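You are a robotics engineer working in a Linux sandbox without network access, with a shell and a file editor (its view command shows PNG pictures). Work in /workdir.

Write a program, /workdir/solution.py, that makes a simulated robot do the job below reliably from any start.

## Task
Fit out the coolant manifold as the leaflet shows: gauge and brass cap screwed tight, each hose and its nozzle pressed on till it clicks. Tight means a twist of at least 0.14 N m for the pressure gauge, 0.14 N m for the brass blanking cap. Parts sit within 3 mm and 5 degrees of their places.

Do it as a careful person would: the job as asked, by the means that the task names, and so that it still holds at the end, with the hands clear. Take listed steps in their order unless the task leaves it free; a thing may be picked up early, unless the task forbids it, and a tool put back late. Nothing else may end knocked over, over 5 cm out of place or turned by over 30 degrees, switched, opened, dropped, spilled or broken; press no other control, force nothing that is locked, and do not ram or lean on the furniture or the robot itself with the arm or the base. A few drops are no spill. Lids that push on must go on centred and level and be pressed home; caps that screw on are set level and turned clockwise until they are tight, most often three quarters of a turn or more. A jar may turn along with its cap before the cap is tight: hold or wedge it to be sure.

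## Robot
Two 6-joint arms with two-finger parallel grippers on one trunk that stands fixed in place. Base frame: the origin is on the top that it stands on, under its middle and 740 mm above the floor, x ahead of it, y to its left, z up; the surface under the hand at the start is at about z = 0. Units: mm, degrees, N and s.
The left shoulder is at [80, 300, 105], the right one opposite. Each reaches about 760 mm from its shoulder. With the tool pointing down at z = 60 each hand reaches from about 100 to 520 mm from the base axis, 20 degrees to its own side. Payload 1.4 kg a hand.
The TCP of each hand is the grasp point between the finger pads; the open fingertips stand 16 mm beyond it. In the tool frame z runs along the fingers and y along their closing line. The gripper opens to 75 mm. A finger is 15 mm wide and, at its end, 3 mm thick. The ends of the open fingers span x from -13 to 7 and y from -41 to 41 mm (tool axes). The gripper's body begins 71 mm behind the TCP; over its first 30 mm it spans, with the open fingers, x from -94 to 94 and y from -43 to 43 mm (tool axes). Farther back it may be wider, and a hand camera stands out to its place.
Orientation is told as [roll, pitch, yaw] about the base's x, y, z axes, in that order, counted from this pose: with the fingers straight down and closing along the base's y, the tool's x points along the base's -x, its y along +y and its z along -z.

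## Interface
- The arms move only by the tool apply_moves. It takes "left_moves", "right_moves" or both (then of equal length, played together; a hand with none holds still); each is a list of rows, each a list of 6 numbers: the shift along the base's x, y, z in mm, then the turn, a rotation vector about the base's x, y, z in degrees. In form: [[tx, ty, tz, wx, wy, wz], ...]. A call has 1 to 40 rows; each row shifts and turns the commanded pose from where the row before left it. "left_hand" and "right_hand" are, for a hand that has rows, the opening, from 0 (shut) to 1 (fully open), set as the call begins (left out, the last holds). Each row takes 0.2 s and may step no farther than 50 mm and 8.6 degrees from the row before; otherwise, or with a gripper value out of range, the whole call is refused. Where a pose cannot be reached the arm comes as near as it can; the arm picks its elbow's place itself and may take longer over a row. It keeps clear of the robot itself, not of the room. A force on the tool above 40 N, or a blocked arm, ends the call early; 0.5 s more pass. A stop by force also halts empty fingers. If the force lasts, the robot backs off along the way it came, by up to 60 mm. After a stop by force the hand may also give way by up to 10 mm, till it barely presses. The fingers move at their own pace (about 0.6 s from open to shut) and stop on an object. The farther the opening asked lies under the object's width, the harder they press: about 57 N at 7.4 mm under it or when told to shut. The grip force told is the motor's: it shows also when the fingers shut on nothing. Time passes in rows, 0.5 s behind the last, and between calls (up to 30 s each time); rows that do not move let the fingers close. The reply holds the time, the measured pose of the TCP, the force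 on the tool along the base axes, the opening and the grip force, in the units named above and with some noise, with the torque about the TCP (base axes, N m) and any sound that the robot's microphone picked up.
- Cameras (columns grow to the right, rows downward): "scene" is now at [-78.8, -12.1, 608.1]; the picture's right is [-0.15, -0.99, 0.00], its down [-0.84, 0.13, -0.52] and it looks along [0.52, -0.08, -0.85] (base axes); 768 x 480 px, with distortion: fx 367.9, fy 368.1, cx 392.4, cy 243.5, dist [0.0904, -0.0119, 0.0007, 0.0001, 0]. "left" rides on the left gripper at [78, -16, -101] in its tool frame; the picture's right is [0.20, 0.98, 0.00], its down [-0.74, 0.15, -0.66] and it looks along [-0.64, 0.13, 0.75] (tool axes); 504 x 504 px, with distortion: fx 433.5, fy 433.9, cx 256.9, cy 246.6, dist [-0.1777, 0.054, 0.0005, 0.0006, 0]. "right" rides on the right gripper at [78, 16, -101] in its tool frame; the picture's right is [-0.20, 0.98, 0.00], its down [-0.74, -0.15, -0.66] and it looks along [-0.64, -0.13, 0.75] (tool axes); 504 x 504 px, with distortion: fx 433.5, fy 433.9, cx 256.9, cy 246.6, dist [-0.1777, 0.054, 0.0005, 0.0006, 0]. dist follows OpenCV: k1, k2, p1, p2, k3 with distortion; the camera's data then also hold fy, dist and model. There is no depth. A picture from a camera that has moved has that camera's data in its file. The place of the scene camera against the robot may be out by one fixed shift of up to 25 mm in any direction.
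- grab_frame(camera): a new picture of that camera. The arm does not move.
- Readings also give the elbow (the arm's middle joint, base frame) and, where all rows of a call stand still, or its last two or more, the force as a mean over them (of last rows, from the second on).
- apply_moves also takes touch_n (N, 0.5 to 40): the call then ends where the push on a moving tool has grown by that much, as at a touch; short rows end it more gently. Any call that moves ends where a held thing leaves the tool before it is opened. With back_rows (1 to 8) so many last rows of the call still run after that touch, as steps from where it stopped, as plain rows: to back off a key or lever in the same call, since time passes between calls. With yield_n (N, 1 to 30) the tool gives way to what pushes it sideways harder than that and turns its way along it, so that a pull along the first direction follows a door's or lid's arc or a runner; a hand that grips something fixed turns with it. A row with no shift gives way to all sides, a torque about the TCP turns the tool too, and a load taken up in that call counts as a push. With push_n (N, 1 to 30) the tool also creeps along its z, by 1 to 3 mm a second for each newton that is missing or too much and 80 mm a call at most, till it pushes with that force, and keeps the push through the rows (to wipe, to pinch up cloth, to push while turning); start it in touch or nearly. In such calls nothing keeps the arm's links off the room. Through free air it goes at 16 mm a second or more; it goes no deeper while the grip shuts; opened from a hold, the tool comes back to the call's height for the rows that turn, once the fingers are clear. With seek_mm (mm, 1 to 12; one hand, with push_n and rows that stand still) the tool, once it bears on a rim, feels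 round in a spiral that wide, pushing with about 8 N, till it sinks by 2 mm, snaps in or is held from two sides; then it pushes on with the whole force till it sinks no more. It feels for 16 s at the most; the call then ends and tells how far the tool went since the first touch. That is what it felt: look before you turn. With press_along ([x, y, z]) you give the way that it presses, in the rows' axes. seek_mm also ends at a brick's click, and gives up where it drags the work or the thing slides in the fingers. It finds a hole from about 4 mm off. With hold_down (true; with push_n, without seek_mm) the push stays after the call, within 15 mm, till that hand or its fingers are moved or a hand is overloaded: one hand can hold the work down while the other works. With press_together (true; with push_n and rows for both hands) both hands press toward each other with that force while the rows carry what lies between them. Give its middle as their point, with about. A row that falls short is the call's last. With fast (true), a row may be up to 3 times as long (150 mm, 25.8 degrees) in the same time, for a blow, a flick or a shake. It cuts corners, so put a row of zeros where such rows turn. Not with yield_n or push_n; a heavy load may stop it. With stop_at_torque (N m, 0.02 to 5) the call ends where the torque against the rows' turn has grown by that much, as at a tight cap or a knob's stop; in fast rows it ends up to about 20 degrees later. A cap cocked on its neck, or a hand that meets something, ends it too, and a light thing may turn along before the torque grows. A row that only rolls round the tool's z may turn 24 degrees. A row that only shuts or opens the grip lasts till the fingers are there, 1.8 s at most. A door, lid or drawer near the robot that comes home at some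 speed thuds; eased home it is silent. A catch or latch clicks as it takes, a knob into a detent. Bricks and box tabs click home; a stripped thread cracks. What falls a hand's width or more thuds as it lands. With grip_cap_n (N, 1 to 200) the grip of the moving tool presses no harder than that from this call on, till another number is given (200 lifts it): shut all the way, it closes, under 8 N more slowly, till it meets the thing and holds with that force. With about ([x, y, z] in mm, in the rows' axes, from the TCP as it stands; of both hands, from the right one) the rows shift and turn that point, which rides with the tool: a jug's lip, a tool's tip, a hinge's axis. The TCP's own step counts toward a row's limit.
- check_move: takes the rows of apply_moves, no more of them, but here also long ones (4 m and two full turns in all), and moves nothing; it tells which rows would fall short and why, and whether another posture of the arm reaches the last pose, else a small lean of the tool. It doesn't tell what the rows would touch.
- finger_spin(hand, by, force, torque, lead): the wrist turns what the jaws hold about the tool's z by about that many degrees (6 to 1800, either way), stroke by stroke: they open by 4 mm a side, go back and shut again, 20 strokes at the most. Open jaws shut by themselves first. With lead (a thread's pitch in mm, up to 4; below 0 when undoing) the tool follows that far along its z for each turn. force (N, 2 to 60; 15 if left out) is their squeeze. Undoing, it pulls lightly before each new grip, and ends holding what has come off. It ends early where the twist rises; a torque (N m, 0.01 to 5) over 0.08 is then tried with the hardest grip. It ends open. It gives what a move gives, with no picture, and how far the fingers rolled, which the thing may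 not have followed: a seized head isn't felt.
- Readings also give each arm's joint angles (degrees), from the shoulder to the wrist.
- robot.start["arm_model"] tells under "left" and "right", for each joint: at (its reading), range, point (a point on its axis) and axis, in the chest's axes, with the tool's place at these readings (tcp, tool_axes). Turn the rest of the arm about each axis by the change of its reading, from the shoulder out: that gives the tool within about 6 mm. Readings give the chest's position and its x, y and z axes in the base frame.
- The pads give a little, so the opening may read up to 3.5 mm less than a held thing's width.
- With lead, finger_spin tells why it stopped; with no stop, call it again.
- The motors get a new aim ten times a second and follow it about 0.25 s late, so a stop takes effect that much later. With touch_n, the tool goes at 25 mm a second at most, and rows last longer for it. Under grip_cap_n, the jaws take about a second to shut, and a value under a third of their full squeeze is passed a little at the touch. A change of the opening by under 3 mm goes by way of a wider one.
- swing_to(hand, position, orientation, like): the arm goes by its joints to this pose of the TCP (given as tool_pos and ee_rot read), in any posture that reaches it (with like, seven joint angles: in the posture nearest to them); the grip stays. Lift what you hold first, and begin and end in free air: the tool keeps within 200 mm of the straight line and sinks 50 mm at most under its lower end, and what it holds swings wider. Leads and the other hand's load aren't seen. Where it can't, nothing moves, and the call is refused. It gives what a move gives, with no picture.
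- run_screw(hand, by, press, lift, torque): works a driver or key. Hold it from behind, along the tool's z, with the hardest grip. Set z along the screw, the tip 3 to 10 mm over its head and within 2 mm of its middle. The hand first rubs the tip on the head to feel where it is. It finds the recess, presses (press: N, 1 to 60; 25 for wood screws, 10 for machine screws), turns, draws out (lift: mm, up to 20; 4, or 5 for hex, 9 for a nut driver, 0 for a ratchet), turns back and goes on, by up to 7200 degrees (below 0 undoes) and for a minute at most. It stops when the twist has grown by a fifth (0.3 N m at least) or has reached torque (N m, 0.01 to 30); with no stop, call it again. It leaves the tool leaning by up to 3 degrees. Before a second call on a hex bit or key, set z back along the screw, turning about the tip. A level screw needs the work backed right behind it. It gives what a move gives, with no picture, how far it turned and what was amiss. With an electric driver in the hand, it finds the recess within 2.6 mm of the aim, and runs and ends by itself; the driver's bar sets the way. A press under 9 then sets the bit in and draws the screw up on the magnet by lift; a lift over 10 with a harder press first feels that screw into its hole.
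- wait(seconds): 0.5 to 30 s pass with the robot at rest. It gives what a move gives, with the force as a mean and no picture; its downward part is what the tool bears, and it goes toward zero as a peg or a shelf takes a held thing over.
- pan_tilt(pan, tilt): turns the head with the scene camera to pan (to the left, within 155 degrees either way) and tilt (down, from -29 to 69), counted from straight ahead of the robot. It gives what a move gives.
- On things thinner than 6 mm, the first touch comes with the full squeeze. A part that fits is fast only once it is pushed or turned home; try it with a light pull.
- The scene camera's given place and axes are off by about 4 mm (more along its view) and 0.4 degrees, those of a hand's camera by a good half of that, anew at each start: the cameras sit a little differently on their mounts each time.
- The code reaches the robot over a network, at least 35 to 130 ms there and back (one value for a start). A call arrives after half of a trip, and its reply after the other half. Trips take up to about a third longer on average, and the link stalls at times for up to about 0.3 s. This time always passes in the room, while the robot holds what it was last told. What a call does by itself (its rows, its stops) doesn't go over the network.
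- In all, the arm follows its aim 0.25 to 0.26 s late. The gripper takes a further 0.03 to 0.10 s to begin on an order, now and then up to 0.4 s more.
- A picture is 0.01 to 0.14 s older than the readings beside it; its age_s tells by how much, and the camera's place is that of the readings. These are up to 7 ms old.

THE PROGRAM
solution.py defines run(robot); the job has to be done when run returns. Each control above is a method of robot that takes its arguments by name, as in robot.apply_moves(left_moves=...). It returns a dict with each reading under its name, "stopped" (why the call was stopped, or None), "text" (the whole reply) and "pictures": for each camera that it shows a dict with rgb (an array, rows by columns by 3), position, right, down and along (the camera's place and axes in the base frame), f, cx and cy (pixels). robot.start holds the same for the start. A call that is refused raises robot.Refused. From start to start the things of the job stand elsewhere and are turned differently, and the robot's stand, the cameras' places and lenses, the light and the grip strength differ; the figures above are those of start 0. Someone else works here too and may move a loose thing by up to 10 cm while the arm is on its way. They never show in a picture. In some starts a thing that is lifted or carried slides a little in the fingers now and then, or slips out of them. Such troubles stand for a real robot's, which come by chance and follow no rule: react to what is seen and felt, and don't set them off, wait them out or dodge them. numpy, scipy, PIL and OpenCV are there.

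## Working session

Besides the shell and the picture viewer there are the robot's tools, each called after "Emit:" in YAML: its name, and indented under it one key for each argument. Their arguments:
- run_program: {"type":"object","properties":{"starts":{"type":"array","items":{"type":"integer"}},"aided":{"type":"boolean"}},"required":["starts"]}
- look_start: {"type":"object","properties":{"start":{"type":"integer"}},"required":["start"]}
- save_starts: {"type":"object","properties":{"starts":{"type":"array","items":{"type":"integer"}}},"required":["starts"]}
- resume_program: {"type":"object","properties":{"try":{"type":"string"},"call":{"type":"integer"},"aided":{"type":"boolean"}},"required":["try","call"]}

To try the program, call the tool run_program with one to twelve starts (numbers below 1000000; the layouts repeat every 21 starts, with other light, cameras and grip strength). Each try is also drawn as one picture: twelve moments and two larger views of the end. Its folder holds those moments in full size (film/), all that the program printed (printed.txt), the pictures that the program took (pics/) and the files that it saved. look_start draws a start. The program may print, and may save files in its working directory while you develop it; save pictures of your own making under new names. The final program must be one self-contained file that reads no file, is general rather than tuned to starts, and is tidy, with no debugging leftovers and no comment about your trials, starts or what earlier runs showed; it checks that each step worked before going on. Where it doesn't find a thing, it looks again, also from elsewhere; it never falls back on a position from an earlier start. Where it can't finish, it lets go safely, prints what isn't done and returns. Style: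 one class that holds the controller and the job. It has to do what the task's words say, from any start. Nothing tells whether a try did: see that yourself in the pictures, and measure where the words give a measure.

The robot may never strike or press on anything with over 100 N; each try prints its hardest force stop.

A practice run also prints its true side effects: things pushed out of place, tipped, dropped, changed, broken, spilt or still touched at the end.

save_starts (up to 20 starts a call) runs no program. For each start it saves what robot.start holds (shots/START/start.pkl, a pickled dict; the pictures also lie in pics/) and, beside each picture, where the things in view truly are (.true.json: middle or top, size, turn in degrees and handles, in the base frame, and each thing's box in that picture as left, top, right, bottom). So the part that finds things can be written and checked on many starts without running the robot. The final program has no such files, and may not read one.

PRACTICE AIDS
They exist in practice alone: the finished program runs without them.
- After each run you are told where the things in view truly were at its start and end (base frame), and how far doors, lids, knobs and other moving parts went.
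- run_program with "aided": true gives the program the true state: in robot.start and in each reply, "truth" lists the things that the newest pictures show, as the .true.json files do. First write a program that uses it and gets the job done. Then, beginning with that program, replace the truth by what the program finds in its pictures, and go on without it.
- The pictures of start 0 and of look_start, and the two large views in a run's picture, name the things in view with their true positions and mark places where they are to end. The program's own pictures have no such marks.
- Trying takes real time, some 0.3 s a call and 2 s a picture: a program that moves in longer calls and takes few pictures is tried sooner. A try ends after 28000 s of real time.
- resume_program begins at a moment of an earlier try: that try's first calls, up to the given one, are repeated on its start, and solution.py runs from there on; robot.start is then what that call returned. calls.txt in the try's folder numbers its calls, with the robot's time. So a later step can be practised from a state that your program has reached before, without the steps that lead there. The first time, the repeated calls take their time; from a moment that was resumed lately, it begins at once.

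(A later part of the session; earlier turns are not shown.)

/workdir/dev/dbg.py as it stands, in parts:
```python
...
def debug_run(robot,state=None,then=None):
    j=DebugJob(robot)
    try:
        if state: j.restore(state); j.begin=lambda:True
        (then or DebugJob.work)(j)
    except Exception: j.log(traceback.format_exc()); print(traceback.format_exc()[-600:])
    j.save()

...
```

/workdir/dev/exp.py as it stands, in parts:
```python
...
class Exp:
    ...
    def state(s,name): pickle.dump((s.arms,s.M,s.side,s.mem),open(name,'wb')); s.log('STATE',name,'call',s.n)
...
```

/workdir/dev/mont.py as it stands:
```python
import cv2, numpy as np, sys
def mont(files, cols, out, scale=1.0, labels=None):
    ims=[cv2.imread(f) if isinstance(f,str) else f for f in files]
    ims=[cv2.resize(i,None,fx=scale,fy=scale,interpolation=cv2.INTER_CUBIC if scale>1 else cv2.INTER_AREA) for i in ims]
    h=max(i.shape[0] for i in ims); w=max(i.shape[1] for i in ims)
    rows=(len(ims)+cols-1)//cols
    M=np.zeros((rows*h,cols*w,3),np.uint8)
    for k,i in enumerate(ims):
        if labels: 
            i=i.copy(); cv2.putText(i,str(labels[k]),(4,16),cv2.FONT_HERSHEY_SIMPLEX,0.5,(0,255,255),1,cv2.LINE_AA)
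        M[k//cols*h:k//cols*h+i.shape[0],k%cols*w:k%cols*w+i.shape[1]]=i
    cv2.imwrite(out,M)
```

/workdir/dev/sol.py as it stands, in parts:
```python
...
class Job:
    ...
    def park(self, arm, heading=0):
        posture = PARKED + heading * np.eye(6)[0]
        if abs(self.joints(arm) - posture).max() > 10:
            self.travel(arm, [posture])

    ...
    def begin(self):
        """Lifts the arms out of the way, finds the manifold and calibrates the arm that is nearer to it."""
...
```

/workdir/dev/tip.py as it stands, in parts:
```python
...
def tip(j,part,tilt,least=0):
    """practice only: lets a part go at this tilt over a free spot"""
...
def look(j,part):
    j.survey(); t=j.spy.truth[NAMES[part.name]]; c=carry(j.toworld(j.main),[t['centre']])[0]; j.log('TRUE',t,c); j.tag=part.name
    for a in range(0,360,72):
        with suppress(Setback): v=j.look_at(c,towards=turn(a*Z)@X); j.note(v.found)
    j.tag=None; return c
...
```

```bash
cd /workdir; cat dev/dbg.py dev/chaos.py dev/tip.py dev/ed.py; cat dev/t35.py dev/t32.py; cat dev/sum.sh dev/story.sh dev/vw.py; ls runs | tail -30; df -h /workdir | tail -1
```

```text
import pickle,sys,time,os,traceback,zlib
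import sol
from sol import *
np.set_printoptions(precision=1,suppress=True,linewidth=220)
class Spy:
    def __init__(s,robot):
        s.r=robot; s.start=robot.start; s.Refused=robot.Refused; s.n=0; s.truth={}; s.job=None; s.f=open('log.txt','w'); s.note(robot.start); s.t0=time.time()
    def note(s,r):
        for t in r.get('truth',[]): s.truth[t['name']]=t
    def log(s,*a): print(*a,file=s.f,flush=True)
    def __getattr__(s,name):
        def call(**k):
            r=getattr(s.r,name)(**k); s.n+=1; s.note(r)
            if name=='apply_moves' and r['stopped'] and 'torque' not in r['stopped']: s.log('STOPPED',r['stopped'][:160])
            if name=='grab_frame': s.picture=r['pictures'][k['camera']]; s.seen=r.get('truth',[])
            elif name=='check_move':
                if 'short' in r['text']: s.log(s.n,'check',r['text'][:200].replace('\n',' '))
            elif name=='apply_moves':
                a=s.job.arms['right_moves' in k]; side=a.side; s.job.reading=r; T=s.job.tool(a)
                extra=[l for l in r['text'].split('\n') if not l.startswith(('left_','right_','chest','time_s','head')) and 'joints allow' not in l and l]
                opts={x:(np.round(y,2).tolist()) for x,y in k.items() if 'moves' not in x}
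                s.log(' ',s.n,side[0],len(k[side+'_moves']),opts or '','t',r['time_s'],'p',T[:3,3],*(('up',np.degrees((T@a.held.pose)[:2,2])) if a.held else ()),'F',s.job.force(a),'M',r[side+'_moment'],'o',r[side+'_opening'],r[side+'_gripper_force'],[e[:70] for e in extra] or '')
            return r
        return call
FIT_PART=sol.fit_part; GRADE=sol.grade
def brief(t):
    m=middle_of(t); return f"{t.part.name[:4].upper() if t.sure else t.part.name[:4]}{'' if t.stands and t.pose[2,2]>0 else '~%d'%angle_between(t.pose[:3,2],Z)}{'^' if t.stands and m[2]-t.part.height/2>7 else ''}({m[0]:.0f},{m[1]:.0f}|{t.score:.1f})"
def gr(g): return 'lean %.0f h %.0f'%(angle_between(g[:3,2],-Z)*np.sign(-g[2,0]),carry(g,[PINCH])[0,2])
class DebugJob(Job):
    def __init__(s,robot):
        s.spy=Spy(robot); s.spy.job=s; super().__init__(s.spy); s.views=[]; s.log=s.spy.log; s.mode=None; sol.fit_part=s.spy_fit; sol.grade=s.spy_grade; s.grades=[]
    def spy_grade(s,view,ev,t,scale):
        r=GRADE(view,ev,t,scale)
        if s.mode=='again' and scale==1: s.grades.append('share %.2f match %.2f shown %.2f fill %.2f |'%(t.share,t.match,t.shown,t.fill))
        return r
    def keep(s,v,kind,**k):
        p=dict(s.spy.picture); p['rgb']=cv2.imencode('.png',p['rgb'])[1]
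        s.views.append(dict(p=p,pose=v.pose,robot=v.robot,kind=kind,n=s.spy.n,truth=s.spy.seen,alltruth=dict(s.spy.truth),toworld=s.toworld(s.main),view=v.__dict__.setdefault('notes',[]),**k))
    def toworld(s,arm): return shifted(arm.stand,arm.calibration[FOOT])@inverse(arm.root)
    def scene_view(s):
        v=super().scene_view()
        if v: s.keep(v,'scene'); s.log(s.spy.n,'scene',len(s.views)-1)
        return v
    def hand_view(s,arm):
        c=arm.calibration.copy(); v=super().hand_view(arm)
        q=s.joints(arm); pred=true_tool(arm,q,c)@true_mount(arm,c)
        s.log(s.spy.n,'view',len(s.views),arm.side,'placed' if v.placed else '-',step_between(pred,v.pose) if v.placed else '')
        s.keep(v,arm.side,tool=v.tool,opening=s.opening(arm),q=q,placed=v.placed,tag=getattr(s,'tag',None)); return v
    def note(s,found):
        super().note(found); s.log('   found',' '.join(brief(t) for t in found)); s.log('   loose',' '.join(brief(t) for t in s.loose))
    def locate(s,part):
        s.log('==== LOCATE',part.name); s.state(f'st{s.spy.n}.pkl'); return super().locate(part)
    def direct(s,thing):
        t0=time.time(); r=super().direct(thing)
        s.log('DIRECT' if any(thing is t for t in s.loose) else '   spot',brief(thing),len(r[0]),'cost %.1f'%r[1],gr(r[0][0]) if len(r[0]) else '','%.1fs'%(time.time()-t0)); return r
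    def removal(s,thing,limit):
        t0=time.time(); r=super().removal(thing,limit)
        s.log('REMOVAL',brief(thing),*((r.arm.side,len(r.grips),gr(r.grips[0]),'to',r.spot) if r else ('none',)),'%.1fs'%(time.time()-t0)); return r
    def grasp(s,arm,thing,grips):
        super().grasp(arm,thing,grips); s.log('   grasped',gr(inverse(arm.held.pose)))
    def set_down(s,arm,spot):
        p=arm.held.part; super().set_down(arm,spot); s.log('SET DOWN',brief(s.loose[-1]))
    def stroke(s,*a):
        r=super().stroke(*a); s.main.held and s.log('   stroke',r); return r
    def check_hold(s,arm,view):
        before=arm.held.pose; s.mode='hand'; s.fits=[]
        try: super().check_hold(arm,view)
        finally: s.mode=None
        f,own=next(x for x in s.fits if x[0].pose is arm.held.pose); eye=carry(inverse(f.pose),[own.pose[:3,3]])[0]; b=max(s.fits[1:],key=lambda x:x[0].good)[0]
        view.notes.append((project(own,carry(f.pose,part_edges(arm.held.part,eye)[0][3][:,:3])),f.matches[:,3:5]))
        s.log('   hold' if f is s.fits[0][0] else '   SLID',s.fits[0][0].good,'%.2f'%s.fits[0][0].share,b.good,step_between(before,b.pose)[[0,2,4]],step_between(before,arm.held.pose)[[0,2,4]],'foot',(view.tool@arm.held.pose)[:3,3],s.truly(arm.held.part))
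    def truly(s,part):
        t=s.spy.truth.get(NAMES[part.name]); return ('true',t['centre'],t['tilt'],t['yaw']) if t else ''
    def sight_again(s,arm,thing,near):
        before=thing.pose; s.mode='again'
        s.grades=[]
        try: r=super().sight_again(arm,thing,near)
        finally: s.mode=None; s.log('   grades',*[s.grades[i] for i in sorted({0,len(s.grades)-1})])
        s.log('   again',step_between(before,thing.pose),thing.pose[:3,3]); return r
    def line_up(s,*a):
        s.mode='base'; r=super().line_up(*a); s.mode=None; return r
    def presence(s,thing,views):
        r=super().presence(thing,views); s.log('PRESENT' if not r[0]<.5 else 'GONE',thing.part.name,len(views),'%.2f'%r[0],np.degrees(r[1][:2,2]),s.truly(thing.part)); return r
    def axis_of(s,thing,views):
        s.mode='axis'; s.fits=[]; r=super().axis_of(thing,views); s.mode=None
        for f,v in s.fits:
            s.log('   axisfit',f.good,'%.2f'%f.share,f.pose[:3,3]-thing.part.seat,np.degrees(f.pose[:2,2]))
            v.notes.append((project(v,carry(f.pose,part_edges(thing.part,carry(inverse(f.pose),[v.pose[:3,3]])[0])[0][3][:,:3])),f.matches[:,3:5]))
        s.log('AXIS',thing.part.name,np.degrees(r[:2]),s.truly(thing.part)); return r
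    def screw_on(s,arm):
        s.turned=0; super().screw_on(arm); s.log('TIGHT turned',round(s.turned),'foot',s.foot(arm),s.reading[arm.side+'_moment'])
    def twist(s,arm,goal,angle,**k):
        a=s.tool(arm); r=super().twist(arm,goal,angle,**k)
        if angle>0: s.turned+=(-step_between(a,s.tool(arm))[5]+90)%360-90
        return r
    def recover(s):
        e=sys.exc_info()[1]; s.log('SETBACK',repr(e) if isinstance(e,Setback) else traceback.format_exc()); s.state(f'st{s.spy.n}.pkl'); super().recover()
    def spy_fit(s,view,part,pose,*a,**k):
        f=FIT_PART(view,part,pose,*a,**k)
        if s.mode in('hand','axis'): s.fits.append((f,view))
        elif s.mode or s.main.held:
            eye=carry(inverse(f.pose),[view.pose[:3,3]])[0]
            view.notes.append((project(view,carry(f.pose,part_edges(part,eye)[0][3][:,:3])),f.matches[:,3:5]))
            if s.mode!='again': s.log('   fit',s.mode,part.name[:5],f.good,'%.2f'%f.share,step_between(pose,f.pose))
        return f
    def save(s):
        pickle.dump(s.views,open('views.pkl','wb')); s.log('real time',round(time.time()-s.spy.t0),'cpu',round(time.process_time()),'MB',__import__('resource').getrusage(0).ru_maxrss//1024)
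    def state(s,name):
        d={k:v for k,v in s.__dict__.items() if k not in('spy','robot','views','log','reading','troubles','fits','begin')}
        pickle.dump(d,open(name,'wb')); s.log('STATE',name,'call',s.spy.n)
    def restore(s,name):
        s.__dict__.update(pickle.load(open(name,'rb')))
        s.__dict__.pop('begin',None); isinstance(s.__dict__.get('leaning'),list) and s.__dict__.pop('leaning')
        if FOREIGN not in s.clutter: s.clutter.update(bulk_maps(s.covered,s.unseen))
        for t in s.loose: t.__dict__.setdefault('sight',-Z)
        for t in s.loose+s.fitted+[a.held for a in s.arms if a.held]: t.part=FALLEN_GAUGE if t.part.name==GAUGE.name and t.pose[2,2]<.9 and any(t is x for x in s.loose) else next(p for p in PARTS if p.name==t.part.name)
def load(run):
    import glob
    V=pickle.load(open((glob.glob(f'/workdir/runs/{run}/views.pkl')+glob.glob(f'/workdir/runs/{run}*/views.pkl'))[0],'rb'))
    return V
def view_of(d):
    p=dict(d['p']); p['rgb']=cv2.imdecode(p['rgb'],1); v=make_view(p,d['pose']); v.robot=d['robot']; return v
def image(v,flip=False):
    im=(np.clip(v.rgb/220,0,1)**.8*255).astype(np.uint8)[...,::-1].copy(); return im[::-1,::-1].copy() if flip else im
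NAMES={p.name:n for p,n in zip(PARTS,["pressure gauge","brass blanking cap","long coolant hose","medium coolant hose","short coolant hose","needle nozzle","shower nozzle","wide nozzle"])}

DATA=[f'020_start{i}' for i in range(1,11)]+[f'021_start{i}' for i in range(11,21) if i!=14]
def crop(v,point,half,size,flip=False):
    c=project(v,np.array([point],float))[0]; h=half*v.lens[0,0]/length(v.pose[:3,3]-point); k=size/2/h*(-1 if flip else 1)
    A=np.array([[k,0,size/2-k*c[0]],[0,k,size/2-k*c[1]]]); return cv2.warpAffine(image(v),A,(size,size),flags=cv2.INTER_CUBIC),A

def debug_run(robot,state=None,then=None):
    j=DebugJob(robot)
    try:
        if state: j.restore(state); j.begin=lambda:True
        (then or DebugJob.work)(j)
    except Exception: j.log(traceback.format_exc()); print(traceback.format_exc()[-600:])
    j.save()

def offline(run,state):
    """A job as it stood at a state of a run, both arms parked, on a kinematic stand-in."""
    from fake import Fake
    k=int(run.split('start')[1])%21; j=DebugJob(Fake(k)); j.log=j.spy.log=lambda *a:print(*a)
    for a in j.arms:
        T=a.root@forward(a,PARKED)[0]; j.spy.r.r[a.side+'_tool_pos']=T[:3,3]; j.spy.r.r[a.side+'_ee_rot']=Rotation.from_matrix(T[:3,:3]@TOOL_DOWN).as_euler('xyz',degrees=True)
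    j.reading=j.spy.r.r; j.restore(f'/workdir/runs/{run}/{state}.pkl'); j.state=lambda n:None; return j
from dbg import *
class Chaos(DebugJob):
    """practice only: lets parts fall at random moments of a carry"""
    P=.5
    def travel(s,arm,goals):
        r=s.__dict__.setdefault('luck',np.random.default_rng(int(abs(s.spy.start['left_tool_pos'][0])*100)+s.spy.n)); d=s.__dict__.setdefault('drops',[])
        s.armed=bool(arm.held) and arm.held.part.name not in d and len(d)<4 and r.random()<s.P
        try: return super().travel(arm,goals)
        finally: s.armed=False
    def act(s,arm,rows,opening=None,**k):
        if getattr(s,'armed',False):
            s.armed=False; s.drops.append(arm.held.part.name); i=int(s.luck.integers(0,len(rows)-1))
            if i: super().act(arm,rows[:i])
            s.log('CHAOS',arm.held.part.name,'row',i,'of',len(rows),'foot',s.foot(arm),'tilt %.0f'%angle_between((s.tool(arm)@arm.held.pose)[:3,2],Z))
            super().act(arm,np.vstack([rows[i:i+3],STILL[:2]]),s.opening(arm)+4); super().act(arm,STILL[:1],0)
            s.reading['stopped']='chaos'; return 'chaos'
        return super().act(arm,rows,opening,**k)
    def locate(s,part):
        try: return super().locate(part)
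        finally: s.log('TRULY',part.name,s.truly(part))
def chaos_run(robot):
    j=Chaos(robot)
    try: j.work()
    except Exception: j.log(traceback.format_exc()); print(traceback.format_exc()[-600:])
    j.save()
from dbg import *
def tip(j,part,tilt,least=0):
    """practice only: lets a part go at this tilt over a free spot"""
    arm=j.main; t=j.locate(part); g,c=j.takings(arm,t,(25,45),part.hold)
    if not len(g): g,c=j.takings(arm,t,(-60,60),part.hold)
    j.pick(arm,t,g); grip=inverse(arm.held.pose); r=np.random.default_rng(1)
    spots=list(j.free_spots(np.array([-120,0,0.]))); n=6000
    sp=np.array(spots)[r.integers(0,len(spots),n)]; h=least+r.uniform(0,1,n)**2*200
    R=turn(np.outer(r.uniform(0,360,n),Z))@turn(np.outer(r.choice([-tilt,tilt],n),unit(grip[:3,1]*[1,1,0])))
    P=frame(R,sp+np.outer(h+part.foot[tilt]+3,Z)); T=P@grip; q=joints_for(arm,T); ok=np.flatnonzero(joint_room(arm,q)>5)
    ok=ok[j.gaps(arm,q[ok],j.hand(arm)+[0,0,0,0]).min(-1)>3]; ok=ok[np.argsort(h[ok])]
    i=ok[j.travel(arm,q[ok])]; j.log('TIP',part.name,tilt,'from',h[i],'at',sp[i])
    j.act(arm,STILL[:2],opening_for(part)); arm.held=None; j.glide(arm,j.tool(arm)@frame(position=-50*Z),8,2)
    return sp[i]
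def look(j,part):
    j.survey(); t=j.spy.truth[NAMES[part.name]]; c=carry(j.toworld(j.main),[t['centre']])[0]; j.log('TRUE',t,c); j.tag=part.name
    for a in range(0,360,72):
        with suppress(Setback): v=j.look_at(c,towards=turn(a*Z)@X); j.note(v.found)
    j.tag=None; return c
def gather(j):
    j.begin(); k=int(abs(j.robot.start['left_tool_pos'][0])*10)
    for part in (GAUGE,CAP):
        try:
            tip(j,part,TILTS(j,part)); c=look(j,part); j.loose=[t for t in j.loose if apart(t,standing(part,c))>40]+[standing(WIDE if part is CAP else SHOWER,c*[1,1,0])]; j.loose[-1].sure=False
        except Setback as e: j.log('SETBACK',e); j.recover()
def TILTS(j,part):
    k=int(os.path.basename(os.getcwd()).split('start')[-1]) if 'start' in os.path.basename(os.getcwd()) else int(np.random.default_rng(int(abs(j.robot.start['left_tool_pos'][0])*100)).integers(9))
    return [150,95,60][k%3] if part is GAUGE else [150,95,150][k%3]
def sub(f,a,b,n=1):
    f='/workdir/dev/'+f; s=open(f).read(); assert s.count(a)==n,(f,a,s.count(a)); open(f,'w').write(s.replace(a,b))
def method(f,name,text):
    """replaces a method (or a top-level function) by text"""
    import re
    f='/workdir/dev/'+f; s=open(f).read(); m=re.search(r'^( *)def '+name+r'\(',s,re.M); ind=m.group(1)
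    e=re.search(r'\n\n+(?= {0,%d}\S)'%len(ind),s[m.start():]); end=m.start()+e.start()+1 if e else len(s)
    open(f,'w').write(s[:m.start()]+text.strip('\n')+'\n'+s[end:] if text else s[:m.start()]+s[end+1:])
from det import *
for r in sys.argv[1:]:
    V=load(r); j=job_for(V); j.fitted=[]
    for k,d in enumerate(V):
        if d.get('tag')==GAUGE.name or k+1<len(V) and V[k+1].get('tag')==GAUGE.name or k==1+6 or k==9:
            t=d['alltruth'][GAUGE.name]; c=carry(d['toworld'],[t['centre']])[0]; t0=time.time()
            F=j.parts_in(view_of(d),d['kind']!='scene')
            print(r[4:],k,d['kind'][0],t['tilt'],c[:2].round(),' '.join(brief(x)+('F' if x.part is FALLEN_GAUGE else '') for x in F if x.part.colour in('white','warm')),'%.1fs'%(time.time()-t0))
from dbg import *
def show(run,st,part):
    j=offline(run,st); t=[x for x in j.loose if x.part is part]; t=max(t,key=lambda x:x.score); t.sure=True
    L=j.log; j.log=lambda *a: L(*a) if 'spot' not in a[0] else None
    print('#####',run,st,[t.part.name[:4] for t in j.fitted]); g,c=j.direct(t)
    if c>15: j.removal(t,c-8)
if __name__=='__main__':
    show('028_start12','st454',CAP); show('028_start13','st434',NEEDLE); show('028_start13','st267',NEEDLE); show('029_start14','st441',CAP); show('029_start17','st509',NEEDLE); show('028_start19','st504',SHORT_HOSE); show('028_start19','st205',CAP)
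# sum.sh RUN : short account of each try of a run
for d in $(ls -d /workdir/runs/$1 /workdir/runs/$1_* 2>/dev/null); do echo "#### $(basename $d) $(tail -1 $d/log.txt) slid $(grep -c SLID $d/log.txt)"; grep -h "SETBACK\|GONE\|Error\|REMOVAL\|leant\|force" $d/log.txt | sed "s/('true', //; s/ nozzle//; s/SETBACK Setback//; s/ t [0-9].* o / /" | cut -c1-130 | uniq -c | head -${2:-14}; grep -h "TIGHT" $d/log.txt | cut -d' ' -f3 | xargs echo turned; grep -h AXIS $d/log.txt | sed "s/('true', //; s/ nozzle//; s/AXIS //; s/\.0//g; s/, -*[0-9]*)$//" | tail -3 | xargs -d'\n' echo; tail -1 $d/printed.txt; done
# story.sh RUN FROM_PATTERN N : the decisions after a line
awk -v p="$2" '$0~p{f=1} f' /workdir/runs/$1/log.txt | grep -E "CHAOS|SETBACK|TRULY|STOPPED|REMOVAL|SET DOWN|^DIRECT|grasped|grades|SLID|GONE|TIGHT|snap" | sed "s/('true', //; s/SETBACK Setback//; s/\.0,/,/g; s/ [0-9.]*s$//; s/; the commanded.*//; s/stopped in row//; s/ nozzle//; s/ p \[.*o / /" | grep -v "stopped: chaos" | cut -c1-130 | uniq -c | sed 's/^ *1 //' | head -$3
"""vw.py RUN k1 k2 ... [-full]: views with the fits drawn in"""
from dbg import *
def draw(d,size=500,full=False,label=''):
    v=view_of(d); im=image(v); N=d['view'] if not full else d['view']
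    hand=d['kind']!='scene'
    if N and not full:
        P=np.vstack([n[0] for n in N]); P=P[((P>0)&(P<504)).all(1)]; c=(P.min(0)+P.max(0))/2; h=max(np.ptp(P,axis=0).max()/2+15,60)
    else: c=np.array(im.shape[1::-1])/2; h=c.max()
    k=size/2/h*(-1 if hand else 1); A=np.array([[k,0,size/2-k*c[0]],[0,k,size/2-k*c[1]]])
    im=cv2.warpAffine(im,A,(size,size),flags=cv2.INTER_CUBIC if abs(k)>1 else cv2.INTER_AREA)
    for model,found in N[-2:]:
        for x in model@A[:,:2].T+A[:,2]: cv2.circle(im,tuple((x*4).round().astype(int)),4,(0,255,0),-1,cv2.LINE_AA,2)
        for x in found@A[:,:2].T+A[:,2]: cv2.circle(im,tuple((x*4).round().astype(int)),4,(255,0,255),-1,cv2.LINE_AA,2)
    cv2.putText(im,label,(4,18),0,.6,(0,255,255),2); return im
if __name__=='__main__':
    a=[x for x in sys.argv[1:] if x[0]!='-']; full='-full' in sys.argv; ims=[]
    for x in a:
        if not x.isdigit() or len(x)==3 and x[0]=='0': V=load(x); continue
        ims.append(draw(V[int(x)],500 if len(a)<8 else 380,full,x))
    n=3 if len(a)<8 else 4
    while len(ims)%n and len(ims)>n: ims.append(0*ims[0])
    cv2.imwrite('/workdir/tmp/m.png',np.vstack([np.hstack(ims[i:i+n]) for i in range(0,len(ims),n)]))
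031_start13
031_start14
031_start17
031_start19
031_start4
031_start5
031_start6
032_start1
033_start25
033_start38
034_start21
034_start22
034_start23
034_start24
034_start25
034_start26
034_start27
034_start28
034_start29
034_start30
034_start31
034_start38
035_start42
035_start44
035_start45
035_start48
035_start50
035_start51
035_start53
035_start57
/dev/vda        252G  8.2G   74G  10% /
```

```bash
cd /workdir; cat dev/det.py | head -40; cat >> dev/tip.py <<'EOF'
def gather_gauge(j):
    j.begin(); k=int(abs(j.robot.start['left_tool_pos'][0])*10)
    tip(j,GAUGE,[0,20,40][k%3],[50,70,35][k//3%3]); j.park(j.main); c=look(j,GAUGE); j.state('fallen.pkl')
EOF
cat > solution.py <<'EOF'
import sys; sys.path.insert(0,'/workdir/dev')
from tip import *
def run(robot): debug_run(robot,then=gather_gauge)
EOF
sh dev/story.sh 035_start44 "CHAOS press" 30
```

```text
from dbg import *
from mont import mont
def job_for(V):
    j=Job.__new__(Job); j.covered=np.zeros(MAP_CELLS.shape[:2],bool); j.unseen=~j.covered; j.strewn=j.covered.copy(); j.fitted=[]; j.loose=[]; j.map_bench(view_of(V[0])); return j
def world_of(V):
    if 'W' not in V[0]:
        F=job_for(V).parts_in(view_of(V[0]),False); W=V[-1]['toworld']; B=np.array([middle_of(t) for t in F])
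        A=carry(W,[t['centre'] for t in V[0]['truth'] if t['name'] in NAMES.values()])
        for _ in range(3):
            D=B[None]-A[:,None]; D=D[np.arange(len(A)),length(D).argmin(1)]; s=np.median(D,0)*[1,1,0]; A+=s; W=shifted(W,s)
        V[0]['W']=W
    return V[0]['W']
def truths(V,d):
    W=world_of(V); T={**V[-1]['alltruth'],**d['alltruth']}; out={}
    for p in PARTS:
        t=T.get(NAMES[p.name])
        if t: c=carry(W,[t['centre']])[0]; c[2]=t['centre'][2]; out[p.name]=(c,t['tilt'])
    return out
def desc(t): return f"{t.part.name[:5]}{'' if t.stands else '~%d'%angle_between(t.pose[:3,2],Z)}{'^' if t.stands and t.pose[2,3]>5 else ''}"
if __name__=='__main__':
  for r in DATA:
    V=load(r); j=job_for(V); t0=time.time(); F=j.parts_in(view_of(V[0]),False); tr=truths(V,V[0]); s=''; used=set()
    for n,(c,tilt) in tr.items():
        near=[(length(middle_of(t)-c),i) for i,t in enumerate(F) if t.part.colour==next(p for p in PARTS if p.name==n).colour]
        d,i=min(near,default=(99,0))
        if d>28: s+=f' MISS:{n[:5]}'; continue
        used.add(i); t=F[i]; s+=f" {desc(t)}{'' if t.part.name==n else '!='+n[:5]}:{t.match:.1f}"+(f'({d:.0f})' if d>17 else '')
    print(r[9:],'%.1fs'%(time.time()-t0),s,'|',' '.join(f'{desc(t)}:{t.match:.1f}{middle_of(t)[:2].round()}' for i,t in enumerate(F) if i not in used))
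CHAOS pressure gauge row 3 of 17 foot [ 66.4 132.4  76.8] tilt 6
TRULY pressure gauge [474, -59, 17.0], 180, -76.0)
DIRECT PRES~179(136,161|1.3) 0 cost 100.0 
REMOVAL PRES~179(136,161|1.3) right 7 lean 148 h 21 to [  12.1 -304.2    0. ]
   grades share 0.79 match 0.84 shown 1.00 fill 0.99 |
   grades share 0.75 match 0.70 shown 1.00 fill 0.98 |
   grasped lean 148 h 21
   SLID 26 0.96 48 [ 0.5 -3.   1. ] [ 0.5 -3.   1. ] foot [123.4 169.4  69.5] [464, -54, 52.0], 179, -76.0)
SET DOWN PRES~102(12,-304|1.5)
TRULY pressure gauge [359, -528, 20.0], 90, 44.0)
DIRECT PRES~86(20,-310|1.4) 0 cost 100.0 
REMOVAL PRES~86(20,-310|1.4) right 16 lean 84 h 24 to [ -69.4 -341.     0. ]
   grades share 0.58 match 0.70 shown 1.00 fill 0.72 |
   grades share 0.43 match 0.66 shown 1.00 fill 0.68 | share 0.43 match 0.63 shown 1.00 fill 0.69 |
   grasped lean 84 h 24
SET DOWN PRES~59(-69,-341|1.5)
TRULY pressure gauge [268, -560, 18.0], 54, -2.0)
DIRECT PRES~54(-71,-346|1.3) 0 cost 100.0 
REMOVAL PRES~54(-71,-346|1.3) right 16 lean 46 h 26 to [-165.7 -349.3    0. ]
   grades share 0.58 match 0.61 shown 1.00 fill 0.91 |
   grades share 0.48 match 0.62 shown 1.00 fill 0.87 | share 0.48 match 0.58 shown 1.00 fill 0.88 |
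   grasped lean 46 h 26
SET DOWN PRES(-165,-351|1.5)
TRULY pressure gauge [176, -570, 17.0], 0, 46.0)
DIRECT PRES(-163,-352|1.7) 13 cost 9.5 lean 0 h 30
   grades share 0.98 match 0.60 shown 1.00 fill 0.91 |
   grades share 1.00 match 0.72 shown 1.00 fill 0.81 |
   grasped lean 0 h 30
TIGHT turned 1080 foot [ 0.4 99.6 33.5] [-0.14, 0, 0.54]
TRULY brass blanking cap [414, -241, 8.0], 0, -37.0)
```

Emit:
run_program:
  starts: [1,2,3,4,5,6]
  aided: true

```text
start 1: the program ran to its end; ended at 81 s after 46 calls; force stops 0; side effects: none; picture: runs/036_start1/film.png
truly, at the start (base frame, mm): pressure gauge middle [187.0, -47.0, 17.0], turned -102.0 degrees; brass blanking cap middle [419.0, -242.0, 8.0], turned -146.0 degrees; long coolant hose middle [424.0, -58.0, 63.0], turned -103.0 degrees; medium coolant hose middle [371.0, -46.0, 49.0], turned -103.0 degrees; short coolant hose middle [132.0, -12.0, 25.0], turned -122.0 degrees; needle nozzle middle [427.0, -303.0, 20.0], turned 18.0 degrees; wide nozzle middle [298.0, -221.0, 14.0], turned 149.0 degrees; yellow collet middle [419.0, 182.0, 23.0], turned -90.0 degrees; blue collet middle [363.0, 182.0, 23.0], turned -90.0 degrees; blue collet middle [307.0, 182.0, 23.0], turned -90.0 degrees; knurled collet nut middle [255.0, 289.0, 11.0], turned -90.0 degrees; nozzle peg board middle [340.0, -425.0, 9.0], turned -90.0 degrees; ball stylus middle [419.0, 128.0, 47.0], turned -90.0 degrees; knurled collet nut middle [255.0, 363.0, 11.0], turned -90.0 degrees; spot drill middle [363.0, 128.0, 43.0], turned -90.0 degrees; collet block middle [335.0, 155.0, 9.0], turned -90.0 degrees
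truly, at the end (base frame, mm): pressure gauge middle [236.0, -104.0, 17.0], turned -92.0 degrees; long coolant hose middle [424.0, -58.0, 63.0], turned -103.0 degrees; medium coolant hose middle [371.0, -46.0, 49.0], turned -103.0 degrees; short coolant hose middle [132.0, -12.0, 25.0], turned -122.0 degrees; hose peg board middle [345.0, -40.0, 9.0], turned -103.0 degrees; edge finder middle [251.0, 128.0, 45.0], turned -90.0 degrees; engraving point middle [307.0, 128.0, 42.0], turned -90.0 degrees; yellow collet middle [251.0, 182.0, 23.0], turned -90.0 degrees; spot drill middle [363.0, 128.0, 43.0], turned -90.0 degrees; collet block middle [335.0, 155.0, 9.0], turned -90.0 degrees; blue collet middle [307.0, 182.0, 23.0], turned -90.0 degrees; blue collet middle [363.0, 182.0, 23.0], turned -90.0 degrees; ball stylus middle [419.0, 128.0, 47.0], turned -90.0 degrees; yellow collet middle [419.0, 182.0, 23.0], turned -90.0 degrees; knurled collet nut middle [255.0, 289.0, 11.0], turned -90.0 degrees; nozzle peg board middle [340.0, -425.0, 9.0], turned -90.0 degrees
ing,grips); s.log('   grasped',gr(inverse(arm.held.pose)))
    ~~~~~~~~~~~~~^^^^^^^^^^^^^^^^^
  File "/workdir/dev/sol.py", line 1505, in grasp
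    pose = thing.pose if self.is_fitted(part) else self.sight_again(arm, thing, near)
                                                   ~~~~~~~~~~~~~~~~^^^^^^^^^^^^^^^^^^
  File "/workdir/dev/dbg.py", line 77, in sight_again
    try: r=super().sight_again(arm,thing,near)
           ~~~~~~~~~~~~~~~~~~~^^^^^^^^^^^^^^^^
  File "/workdir/dev/sol.py", line 1490, in sight_again
    raise Setback("it is not where it was")
sol.Setback: it is not where it was

start 2: the program ran to its end; ended at 126 s after 70 calls; force stops 0; side effects: none; picture: runs/036_start2/film.png
truly, at the start (base frame, mm): pressure gauge middle [436.0, -100.0, 17.0], turned -51.0 degrees; brass blanking cap middle [414.0, -241.0, 8.0], turned -37.0 degrees; long coolant hose middle [289.0, -25.0, 63.0], turned -61.0 degrees; medium coolant hose middle [241.0, -51.0, 49.0], turned -61.0 degrees; short coolant hose middle [245.0, -188.0, 25.0], turned 161.0 degrees; shower nozzle middle [227.0, -267.0, 16.0], turned -132.0 degrees; yellow collet middle [419.0, 182.0, 23.0], turned -90.0 degrees; blue collet middle [363.0, 182.0, 23.0], turned -90.0 degrees; blue collet middle [307.0, 182.0, 23.0], turned -90.0 degrees; knurled collet nut middle [255.0, 289.0, 11.0], turned -90.0 degrees; nozzle peg board middle [340.0, -425.0, 9.0], turned -90.0 degrees; ball stylus middle [419.0, 128.0, 47.0], turned -90.0 degrees; spot drill middle [363.0, 128.0, 43.0], turned -90.0 degrees; knurled collet nut middle [255.0, 363.0, 11.0], turned -90.0 degrees; collet block middle [335.0, 155.0, 9.0], turned -90.0 degrees; engraving point middle [307.0, 128.0, 42.0], turned -90.0 degrees
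truly, at the end (base frame, mm): pressure gauge middle [104.0, -480.0, 17.0], turned 144.0 degrees; brass blanking cap middle [414.0, -241.0, 8.0], turned -37.0 degrees; long coolant hose middle [289.0, -25.0, 63.0], turned -61.0 degrees; medium coolant hose middle [241.0, -51.0, 49.0], turned -61.0 degrees; short coolant hose middle [245.0, -188.0, 25.0], turned 161.0 degrees; needle nozzle middle [130.0, -311.0, 20.0], turned 171.0 degrees; shower nozzle middle [227.0, -267.0, 16.0], turned -132.0 degrees; wide nozzle middle [126.0, -364.0, 14.0], turned -135.0 degrees; nozzle peg board middle [340.0, -425.0, 9.0], turned -90.0 degrees; blue collet middle [363.0, 182.0, 23.0], turned -90.0 degrees; blue collet middle [307.0, 182.0, 23.0], turned -90.0 degrees; spot drill middle [363.0, 128.0, 43.0], turned -90.0 degrees; knurled collet nut middle [255.0, 289.0, 11.0], turned -90.0 degrees; yellow collet middle [419.0, 182.0, 23.0], turned -90.0 degrees; hose peg board middle [218.0, -64.0, 9.0], turned -61.0 degrees; edge finder middle [251.0, 128.0, 45.0], turned -90.0 degrees

start 3: the program ran to its end; ended at 136 s after 73 calls; force stops 0; side effects: none; picture: runs/036_start3/film.png
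truly, at the start (base frame, mm): pressure gauge middle [239.0, -349.0, 17.0], turned -4.0 degrees; brass blanking cap middle [235.0, -186.0, 8.0], turned -88.0 degrees; long coolant hose middle [421.0, -51.0, 63.0], turned -101.0 degrees; medium coolant hose middle [368.0, -41.0, 49.0], turned -101.0 degrees; short coolant hose middle [178.0, -135.0, 25.0], turned -49.0 degrees; needle nozzle middle [272.0, -267.0, 20.0], turned 138.0 degrees; shower nozzle middle [443.0, -166.0, 16.0], turned -111.0 degrees; wide nozzle middle [455.0, -257.0, 14.0], turned 166.0 degrees; yellow collet middle [419.0, 182.0, 23.0], turned -90.0 degrees; blue collet middle [363.0, 182.0, 23.0], turned -90.0 degrees; blue collet middle [307.0, 182.0, 23.0], turned -90.0 degrees; knurled collet nut middle [255.0, 289.0, 11.0], turned -90.0 degrees; nozzle peg board middle [340.0, -425.0, 9.0], turned -90.0 degrees; ball stylus middle [419.0, 128.0, 47.0], turned -90.0 degrees; spot drill middle [363.0, 128.0, 43.0], turned -90.0 degrees; collet block middle [335.0, 155.0, 9.0], turned -90.0 degrees
truly, at the end (base frame, mm): pressure gauge middle [183.0, -554.0, 17.0], turned 61.0 degrees; brass blanking cap middle [235.0, -186.0, 8.0], turned -88.0 degrees; long coolant hose middle [421.0, -51.0, 63.0], turned -101.0 degrees; medium coolant hose middle [368.0, -41.0, 49.0], turned -101.0 degrees; short coolant hose middle [178.0, -135.0, 25.0], turned -49.0 degrees; needle nozzle middle [272.0, -267.0, 20.0], turned 138.0 degrees; shower nozzle middle [443.0, -166.0, 16.0], turned -111.0 degrees; wide nozzle middle [455.0, -257.0, 14.0], turned 166.0 degrees; nozzle peg board middle [340.0, -425.0, 9.0], turned -90.0 degrees; blue collet middle [363.0, 182.0, 23.0], turned -90.0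 degrees; blue collet middle [307.0, 182.0, 23.0], turned -90.0 degrees; spot drill middle [363.0, 128.0, 43.0], turned -90.0 degrees; knurled collet nut middle [255.0, 289.0, 11.0], turned -90.0 degrees; yellow collet middle [419.0, 182.0, 23.0], turned -90.0 degrees; edge finder middle [251.0, 128.0, 45.0], turned -90.0 degrees; engraving point middle [307.0, 128.0, 42.0], turned -90.0 degrees

start 4: the program ran to its end; ended at 163 s after 82 calls; force stops 0; side effects: none; picture: runs/036_start4/film.png
truly, at the start (base frame, mm): pressure gauge middle [458.0, 69.0, 17.0], turned -95.0 degrees; brass blanking cap middle [412.0, -292.0, 8.0], turned -34.0 degrees; long coolant hose middle [331.0, -26.0, 63.0], turned -70.0 degrees; medium coolant hose middle [280.0, -44.0, 49.0], turned -70.0 degrees; short coolant hose middle [348.0, -165.0, 25.0], turned 158.0 degrees; needle nozzle middle [231.0, -263.0, 20.0], turned -151.0 degrees; wide nozzle middle [125.0, -270.0, 14.0], turned 105.0 degrees; yellow collet middle [369.0, 182.0, 23.0], turned -90.0 degrees; coolant manifold leaflet middle [557.0, -260.0, 133.0], turned -94.0 degrees; blue collet middle [313.0, 182.0, 23.0], turned -90.0 degrees; tool holder leaflet middle [539.0, 400.0, 133.0], turned -90.0 degrees; ball stylus middle [369.0, 128.0, 47.0], turned -90.0 degrees; spot drill middle [313.0, 128.0, 43.0], turned -90.0 degrees; blue collet middle [257.0, 182.0, 23.0], turned -90.0 degrees; nozzle peg board middle [290.0, -425.0, 9.0], turned -90.0 degrees; collet block middle [285.0, 155.0, 9.0], turned -90.0 degrees
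truly, at the end (base frame, mm): pressure gauge middle [40.0, -523.0, 20.0], turned 72.0 degrees; brass blanking cap middle [412.0, -292.0, 8.0], turned -34.0 degrees; long coolant hose middle [331.0, -26.0, 63.0], turned -70.0 degrees; medium coolant hose middle [280.0, -44.0, 49.0], turned -70.0 degrees; short coolant hose middle [348.0, -165.0, 25.0], turned 158.0 degrees; needle nozzle middle [231.0, -263.0, 20.0], turned -151.0 degrees; wide nozzle middle [125.0, -270.0, 14.0], turned 105.0 degrees; tool holder leaflet middle [539.0, 400.0, 133.0], turned -90.0 degrees; blue collet middle [313.0, 182.0, 23.0], turned -90.0 degrees; yellow collet middle [369.0, 182.0, 23.0], turned -90.0 degrees; ball stylus middle [369.0, 128.0, 47.0], turned -90.0 degrees; spot drill middle [313.0, 128.0, 43.0], turned -90.0 degrees; blue collet middle [257.0, 182.0, 23.0], turned -90.0 degrees; engraving point middle [257.0, 128.0, 42.0], turned -90.0 degrees; edge finder middle [201.0, 128.0, 45.0], turned -90.0 degrees; yellow collet middle [201.0, 182.0, 23.0], turned -90.0 degrees

start 5: the program ran to its end; ended at 130 s after 67 calls; force stops 0; side effects: none; picture: runs/036_start5/film.png
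truly, at the start (base frame, mm): pressure gauge middle [89.0, -47.0, 17.0], turned 144.0 degrees; brass blanking cap middle [119.0, -108.0, 8.0], turned -84.0 degrees; long coolant hose middle [374.0, -33.0, 63.0], turned -89.0 degrees; medium coolant hose middle [320.0, -34.0, 49.0], turned -89.0 degrees; short coolant hose middle [443.0, 69.0, 25.0], turned 100.0 degrees; needle nozzle middle [359.0, -113.0, 20.0], turned 88.0 degrees; shower nozzle middle [371.0, -352.0, 16.0], turned 122.0 degrees; wide nozzle middle [348.0, -188.0, 14.0], turned 2.0 degrees; coolant manifold leaflet middle [540.0, -238.0, 133.0], turned -84.0 degrees; yellow collet middle [369.0, 182.0, 23.0], turned -90.0 degrees; tool holder leaflet middle [539.0, 400.0, 133.0], turned -90.0 degrees; blue collet middle [313.0, 182.0, 23.0], turned -90.0 degrees; ball stylus middle [369.0, 128.0, 47.0], turned -90.0 degrees; spot drill middle [313.0, 128.0, 43.0], turned -90.0 degrees; blue collet middle [257.0, 182.0, 23.0], turned -90.0 degrees; nozzle peg board middle [290.0, -425.0, 9.0], turned -90.0 degrees
truly, at the end (base frame, mm): pressure gauge middle [111.0, -509.0, 17.0], turned -145.0 degrees; brass blanking cap middle [119.0, -108.0, 8.0], turned -84.0 degrees; long coolant hose middle [374.0, -33.0, 63.0], turned -89.0 degrees; medium coolant hose middle [320.0, -34.0, 49.0], turned -89.0 degrees; short coolant hose middle [443.0, 69.0, 25.0], turned 100.0 degrees; needle nozzle middle [359.0, -113.0, 20.0], turned 88.0 degrees; shower nozzle middle [371.0, -352.0, 16.0], turned 122.0 degrees; wide nozzle middle [348.0, -188.0, 14.0], turned 2.0 degrees; nozzle peg board middle [290.0, -425.0, 9.0], turned -90.0 degrees; tool holder leaflet middle [539.0, 400.0, 133.0],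 turned -90.0 degrees; blue collet middle [313.0, 182.0, 23.0], turned -90.0 degrees; yellow collet middle [369.0, 182.0, 23.0], turned -90.0 degrees; ball stylus middle [369.0, 128.0, 47.0], turned -90.0 degrees; spot drill middle [313.0, 128.0, 43.0], turned -90.0 degrees; blue collet middle [257.0, 182.0, 23.0], turned -90.0 degrees; engraving point middle [257.0, 128.0, 42.0], turned -90.0 degrees

start 6: the program ran to its end; ended at 72 s after 40 calls; force stops 0; side effects: none; picture: runs/036_start6/film.png
truly, at the start (base frame, mm): pressure gauge middle [445.0, -71.0, 17.0], turned -3.0 degrees; long coolant hose middle [305.0, -44.0, 63.0], turned -73.0 degrees; medium coolant hose middle [254.0, -60.0, 49.0], turned -73.0 degrees; short coolant hose middle [247.0, -154.0, 25.0], turned 8.0 degrees; shower nozzle middle [232.0, -255.0, 16.0], turned -50.0 degrees; wide nozzle middle [279.0, -343.0, 14.0], turned -128.0 degrees; yellow collet middle [419.0, 182.0, 23.0], turned -90.0 degrees; blue collet middle [363.0, 182.0, 23.0], turned -90.0 degrees; blue collet middle [307.0, 182.0, 23.0], turned -90.0 degrees; knurled collet nut middle [255.0, 289.0, 11.0], turned -90.0 degrees; nozzle peg board middle [340.0, -425.0, 9.0], turned -90.0 degrees; ball stylus middle [419.0, 128.0, 47.0], turned -90.0 degrees; spot drill middle [363.0, 128.0, 43.0], turned -90.0 degrees; knurled collet nut middle [255.0, 363.0, 11.0], turned -90.0 degrees; collet block middle [335.0, 155.0, 9.0], turned -90.0 degrees; yellow collet middle [251.0, 182.0, 23.0], turned -90.0 degrees
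truly, at the end (base frame, mm): pressure gauge middle [482.0, -116.0, 17.0], turned -4.0 degrees; brass blanking cap middle [335.0, -498.0, 8.0], turned -94.0 degrees; long coolant hose middle [305.0, -44.0, 63.0], turned -73.0 degrees; medium coolant hose middle [254.0, -60.0, 49.0], turned -73.0 degrees; short coolant hose middle [247.0, -154.0, 25.0], turned 8.0 degrees; shower nozzle middle [232.0, -255.0, 16.0], turned -50.0 degrees; ball stylus middle [419.0, 128.0, 47.0], turned -90.0 degrees; spot drill middle [363.0, 128.0, 43.0], turned -90.0 degrees; hose peg board middle [228.0, -68.0, 9.0], turned -73.0 degrees; engraving point middle [307.0, 128.0, 42.0], turned -90.0 degrees; collet block middle [335.0, 155.0, 9.0], turned -90.0 degrees; yellow collet middle [419.0, 182.0, 23.0], turned -90.0 degrees; blue collet middle [363.0, 182.0, 23.0], turned -90.0 degrees; edge finder middle [251.0, 128.0, 45.0], turned -90.0 degrees; blue collet middle [307.0, 182.0, 23.0], turned -90.0 degrees; coolant manifold leaflet middle [610.0, -256.0, 133.0], turned -92.0 degrees
ing,grips); s.log('   grasped',gr(inverse(arm.held.pose)))
    ~~~~~~~~~~~~~^^^^^^^^^^^^^^^^^
  File "/workdir/dev/sol.py", line 1505, in grasp
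    pose = thing.pose if self.is_fitted(part) else self.sight_again(arm, thing, near)
                                                   ~~~~~~~~~~~~~~~~^^^^^^^^^^^^^^^^^^
  File "/workdir/dev/dbg.py", line 77, in sight_again
    try: r=super().sight_again(arm,thing,near)
           ~~~~~~~~~~~~~~~~~~~^^^^^^^^^^^^^^^^
  File "/workdir/dev/sol.py", line 1490, in sight_again
    raise Setback("it is not where it was")
sol.Setback: it is not where it was
```

```bash
cd /workdir; for s in 2 3 4 5; do echo "## $s"; grep -E "TIP|TRUE|found" runs/036_start$s/log.txt | tail -8 | cut -c1-220; done; cd dev; python3 t35.py 036_start2 036_start3 036_start4 036_start5
```

```text
## 2
TIP pressure gauge 0 from 50.00000501406182 at [-242.  -260.3    0. ]
   found pres~180(-83,508|0.7) pres~89(60,-18|0.7) bras(72,-19|0.8) bras(99,409|0.6) show(-116,-47|0.8) shor(-98,33|0.8) long(-45,196|0.8) medi(-95,169|0.8)
TRUE {'name': 'pressure gauge', 'centre': [104.0, -480.0, 17.0], 'size': [40.0, 40.0, 34.0], 'yaw': 144.0, 'tilt': 0, 'foot_top_z': [0.0, 34.0]} [-249.1 -258.5   15.9]
   found PRES(-238,-260|1.8) WIDE(-216,-144|1.8)
   found PRES(-239,-259|1.8) need~101(-112,-39|1.7)
   found PRES(-239,-260|1.7) WIDE(-217,-144|1.7) show(-213,-92|1.5)
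   found PRES(-238,-261|1.8) WIDE(-216,-145|1.9)
   found PRES(-239,-260|1.8)
## 3
TIP pressure gauge 40 from 35.00001960788432 at [ -82.  -314.1    0. ]
   found pres~180(-151,-343|0.7) pres~52(-91,649|0.7) pres~89(-106,38|0.6) bras(-105,35|0.8) bras~89(-149,-347|0.7) show(102,55|0.8) need(-70,-46|0.6) wide(111,-35|0.7) shor(-163,85|0.8) long(78,170|0.6) shor(37,180|0.8)
TRUE {'name': 'pressure gauge', 'centre': [183.0, -554.0, 17.0], 'size': [40.0, 40.0, 34.0], 'yaw': 61.0, 'tilt': 180, 'foot_top_z': [0.0, 34.0]} [-149.8 -335.1   15.7]
   found pres~179(-154,-335|1.3) pres~50(-96,-220|0.8) bras~80(-139,-334|1.4)
   found pres~179(-154,-332|1.2) bras~146(-145,-328|1.4)
   found PRES~179(-158,-334|1.4) bras~149(-167,-334|1.5)
   found pres~94(-75,-224|1.0) pres~179(-159,-336|1.2) bras~80(-173,-345|1.4)
   found pres~179(-156,-339|1.2) bras~84(-150,-354|1.5)
## 4
TIP pressure gauge 40 from 50.00001960788432 at [-177.1 -330.9    0. ]
   found bras(120,-71|0.8) bras(97,412|0.6) need(-61,-41|0.7) wide(-166,-49|0.7) show(29,-280|0.8) shor(56,56|0.7) long(46,195|0.8) medi(-3,176|0.8) medi(-559,-266|0.8)
TRUE {'name': 'pressure gauge', 'centre': [40.0, -523.0, 20.0], 'size': [40.0, 40.0, 34.0], 'yaw': 72.0, 'tilt': 90, 'foot_top_z': [-3.0, 43.0]} [-263.8 -301.6   19.4]
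   found pres~90(-248,-302|1.7) PRES~90(-249,-303|1.5)
   found PRES~91(-250,-303|1.4) bras~77(-238,-308|1.1)
   found PRES~89(-252,-301|1.3) bras~85(-247,-302|1.4)
   found pres~94(-254,-306|1.3) bras~35(-251,-311|1.4)
   found pres~90(-250,-305|1.8) pres~91(-249,-307|1.2)
## 5
TIP pressure gauge 20 from 70.00000501406181 at [-100.  -304.3    0. ]
   found pres~89(-174,117|0.6) pres~52(-93,654|0.6) bras(-172,112|0.8) bras~89(-176,-297|0.8) show(78,-129|0.8) wide(57,32|0.7) need(66,107|0.6) shor(152,290|0.7) long(51,187|0.7) shor(140,187|0.8) shor(37,186|0.8)
TRUE {'name': 'pressure gauge', 'centre': [111.0, -509.0, 17.0], 'size': [40.0, 40.0, 34.0], 'yaw': -145.0, 'tilt': 180, 'foot_top_z': [0.0, 34.0]} [-198.9 -290.8   17.6]
   found pres~179(-177,-293|1.2) bras~82(-161,-291|1.4)
   found PRES~179(-180,-291|1.9) bras~80(-177,-287|1.0)
   found PRES~179(-180,-291|1.7) bras~85(-183,-290|0.9)
   found pres~179(-181,-294|1.2) bras~147(-188,-302|1.6)
   found PRES~179(-179,-294|1.3) bras~82(-173,-305|1.4)
start2 7 s 0 [ 83. 122.] pres(94,121|0.8) pres~180(-83,508|0.7)F bras(72,-19|0.8) bras(99,409|0.6) 1.9s
start2 9 r 0 [ 83. 122.] pres(98,123|1.9) pres~88(204,213|1.5)F pres(-72,165|0.9) pres~102(-65,186|0.9)F 3.7s
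start2 14 s 0 [-249. -259.] pres~180(-83,508|0.7)F pres~89(60,-18|0.7)F bras(72,-19|0.8) bras(99,409|0.6) 2.0s
start2 15 r 0 [-249. -259.] PRES(-238,-260|1.8) 0.5s
start2 16 r 0 [-249. -259.] PRES(-239,-259|1.8) 0.3s
start2 17 r 0 [-249. -259.] PRES(-239,-260|1.7) 0.5s
start2 18 r 0 [-249. -259.] PRES(-238,-261|1.8) 0.4s
start2 19 r 0 [-249. -259.] PRES(-239,-260|1.8) 0.1s
start3 7 s 0 [ -93. -131.] pres(-102,-127|0.9) pres~52(-91,649|0.7)F pres~89(-109,32|0.6)F bras(-105,35|0.8) 2.1s
start3 9 r 0 [ -93. -130.] pres~59(127,73|1.1)F 4.2s
start3 15 s 180 [-150. -335.] pres~180(-151,-343|0.7)F pres~52(-91,649|0.7)F pres~89(-106,38|0.6)F bras(-105,35|0.8) bras~89(-149,-347|0.7) 2.3s
start3 16 r 180 [-150. -335.] pres~179(-154,-335|1.3)F pres~50(-96,-220|0.8)F bras~80(-139,-334|1.4) 1.1s
start3 17 r 180 [-150. -335.] pres~179(-154,-332|1.2)F BRAS~146(-145,-328|1.4) 1.4s
start3 18 r 180 [-150. -335.] PRES~179(-158,-334|1.4)F BRAS~149(-167,-334|1.5) 1.8s
start3 19 r 180 [-150. -335.] pres~94(-75,-224|1.0)F pres~179(-159,-336|1.2)F bras~80(-173,-345|1.4) 1.3s
start3 20 r 180 [-150. -335.] pres~179(-156,-339|1.2)F bras~84(-150,-354|1.5) 1.4s
start4 7 s 0 [156. 290.] pres(165,289|0.8) bras(120,-71|0.8) bras(97,412|0.6) 2.5s
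start4 9 r 0 [102. 240.] pres~52(44,225|0.7)F pres~85(71,329|0.9)F 3.1s
start4 18 s 90 [-264. -302.] bras(120,-71|0.8) bras(97,412|0.6) 2.7s
start4 19 r 90 [-264. -302.] pres~90(-248,-302|1.7)F PRES~90(-249,-303|1.5)F 1.4s
start4 20 r 90 [-264. -302.] PRES~91(-250,-303|1.4)F bras~77(-238,-308|1.1) 1.2s
start4 21 r 90 [-264. -302.] pres~89(-252,-301|1.3)F bras~85(-247,-302|1.4) 1.4s
start4 22 r 90 [-264. -302.] pres~94(-254,-306|1.3)F bras~35(-251,-311|1.4) 1.5s
start4 23 r 90 [-264. -302.] pres~90(-250,-305|1.8)F pres~91(-249,-307|1.2)F 1.2s
start5 7 s 0 [-219.  171.] pres(-203,172|0.7) pres~89(-172,116|0.6)F pres~52(-92,652|0.6)F bras(-172,112|0.8) 2.3s
start5 9 r 0 [-219.  171.] pres~58(113,63|1.1)F 4.0s
start5 13 s 180 [-199. -291.] pres~89(-174,117|0.6)F pres~52(-93,654|0.6)F bras(-172,112|0.8) bras~89(-176,-297|0.8) 2.3s
start5 14 r 180 [-199. -291.] pres~179(-177,-293|1.2)F bras~82(-161,-291|1.4) 1.7s
start5 15 r 180 [-199. -291.] PRES~179(-180,-291|1.9)F bras~80(-177,-287|1.0) 1.6s
start5 16 r 180 [-199. -291.] PRES~179(-180,-291|1.7)F bras~85(-183,-290|0.9) 1.4s
start5 17 r 180 [-199. -291.] pres~179(-181,-294|1.2)F BRAS~147(-188,-302|1.6) 1.6s
start5 18 r 180 [-199. -291.] pres~179(-179,-294|1.3)F bras~82(-173,-305|1.4) 1.7s
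```

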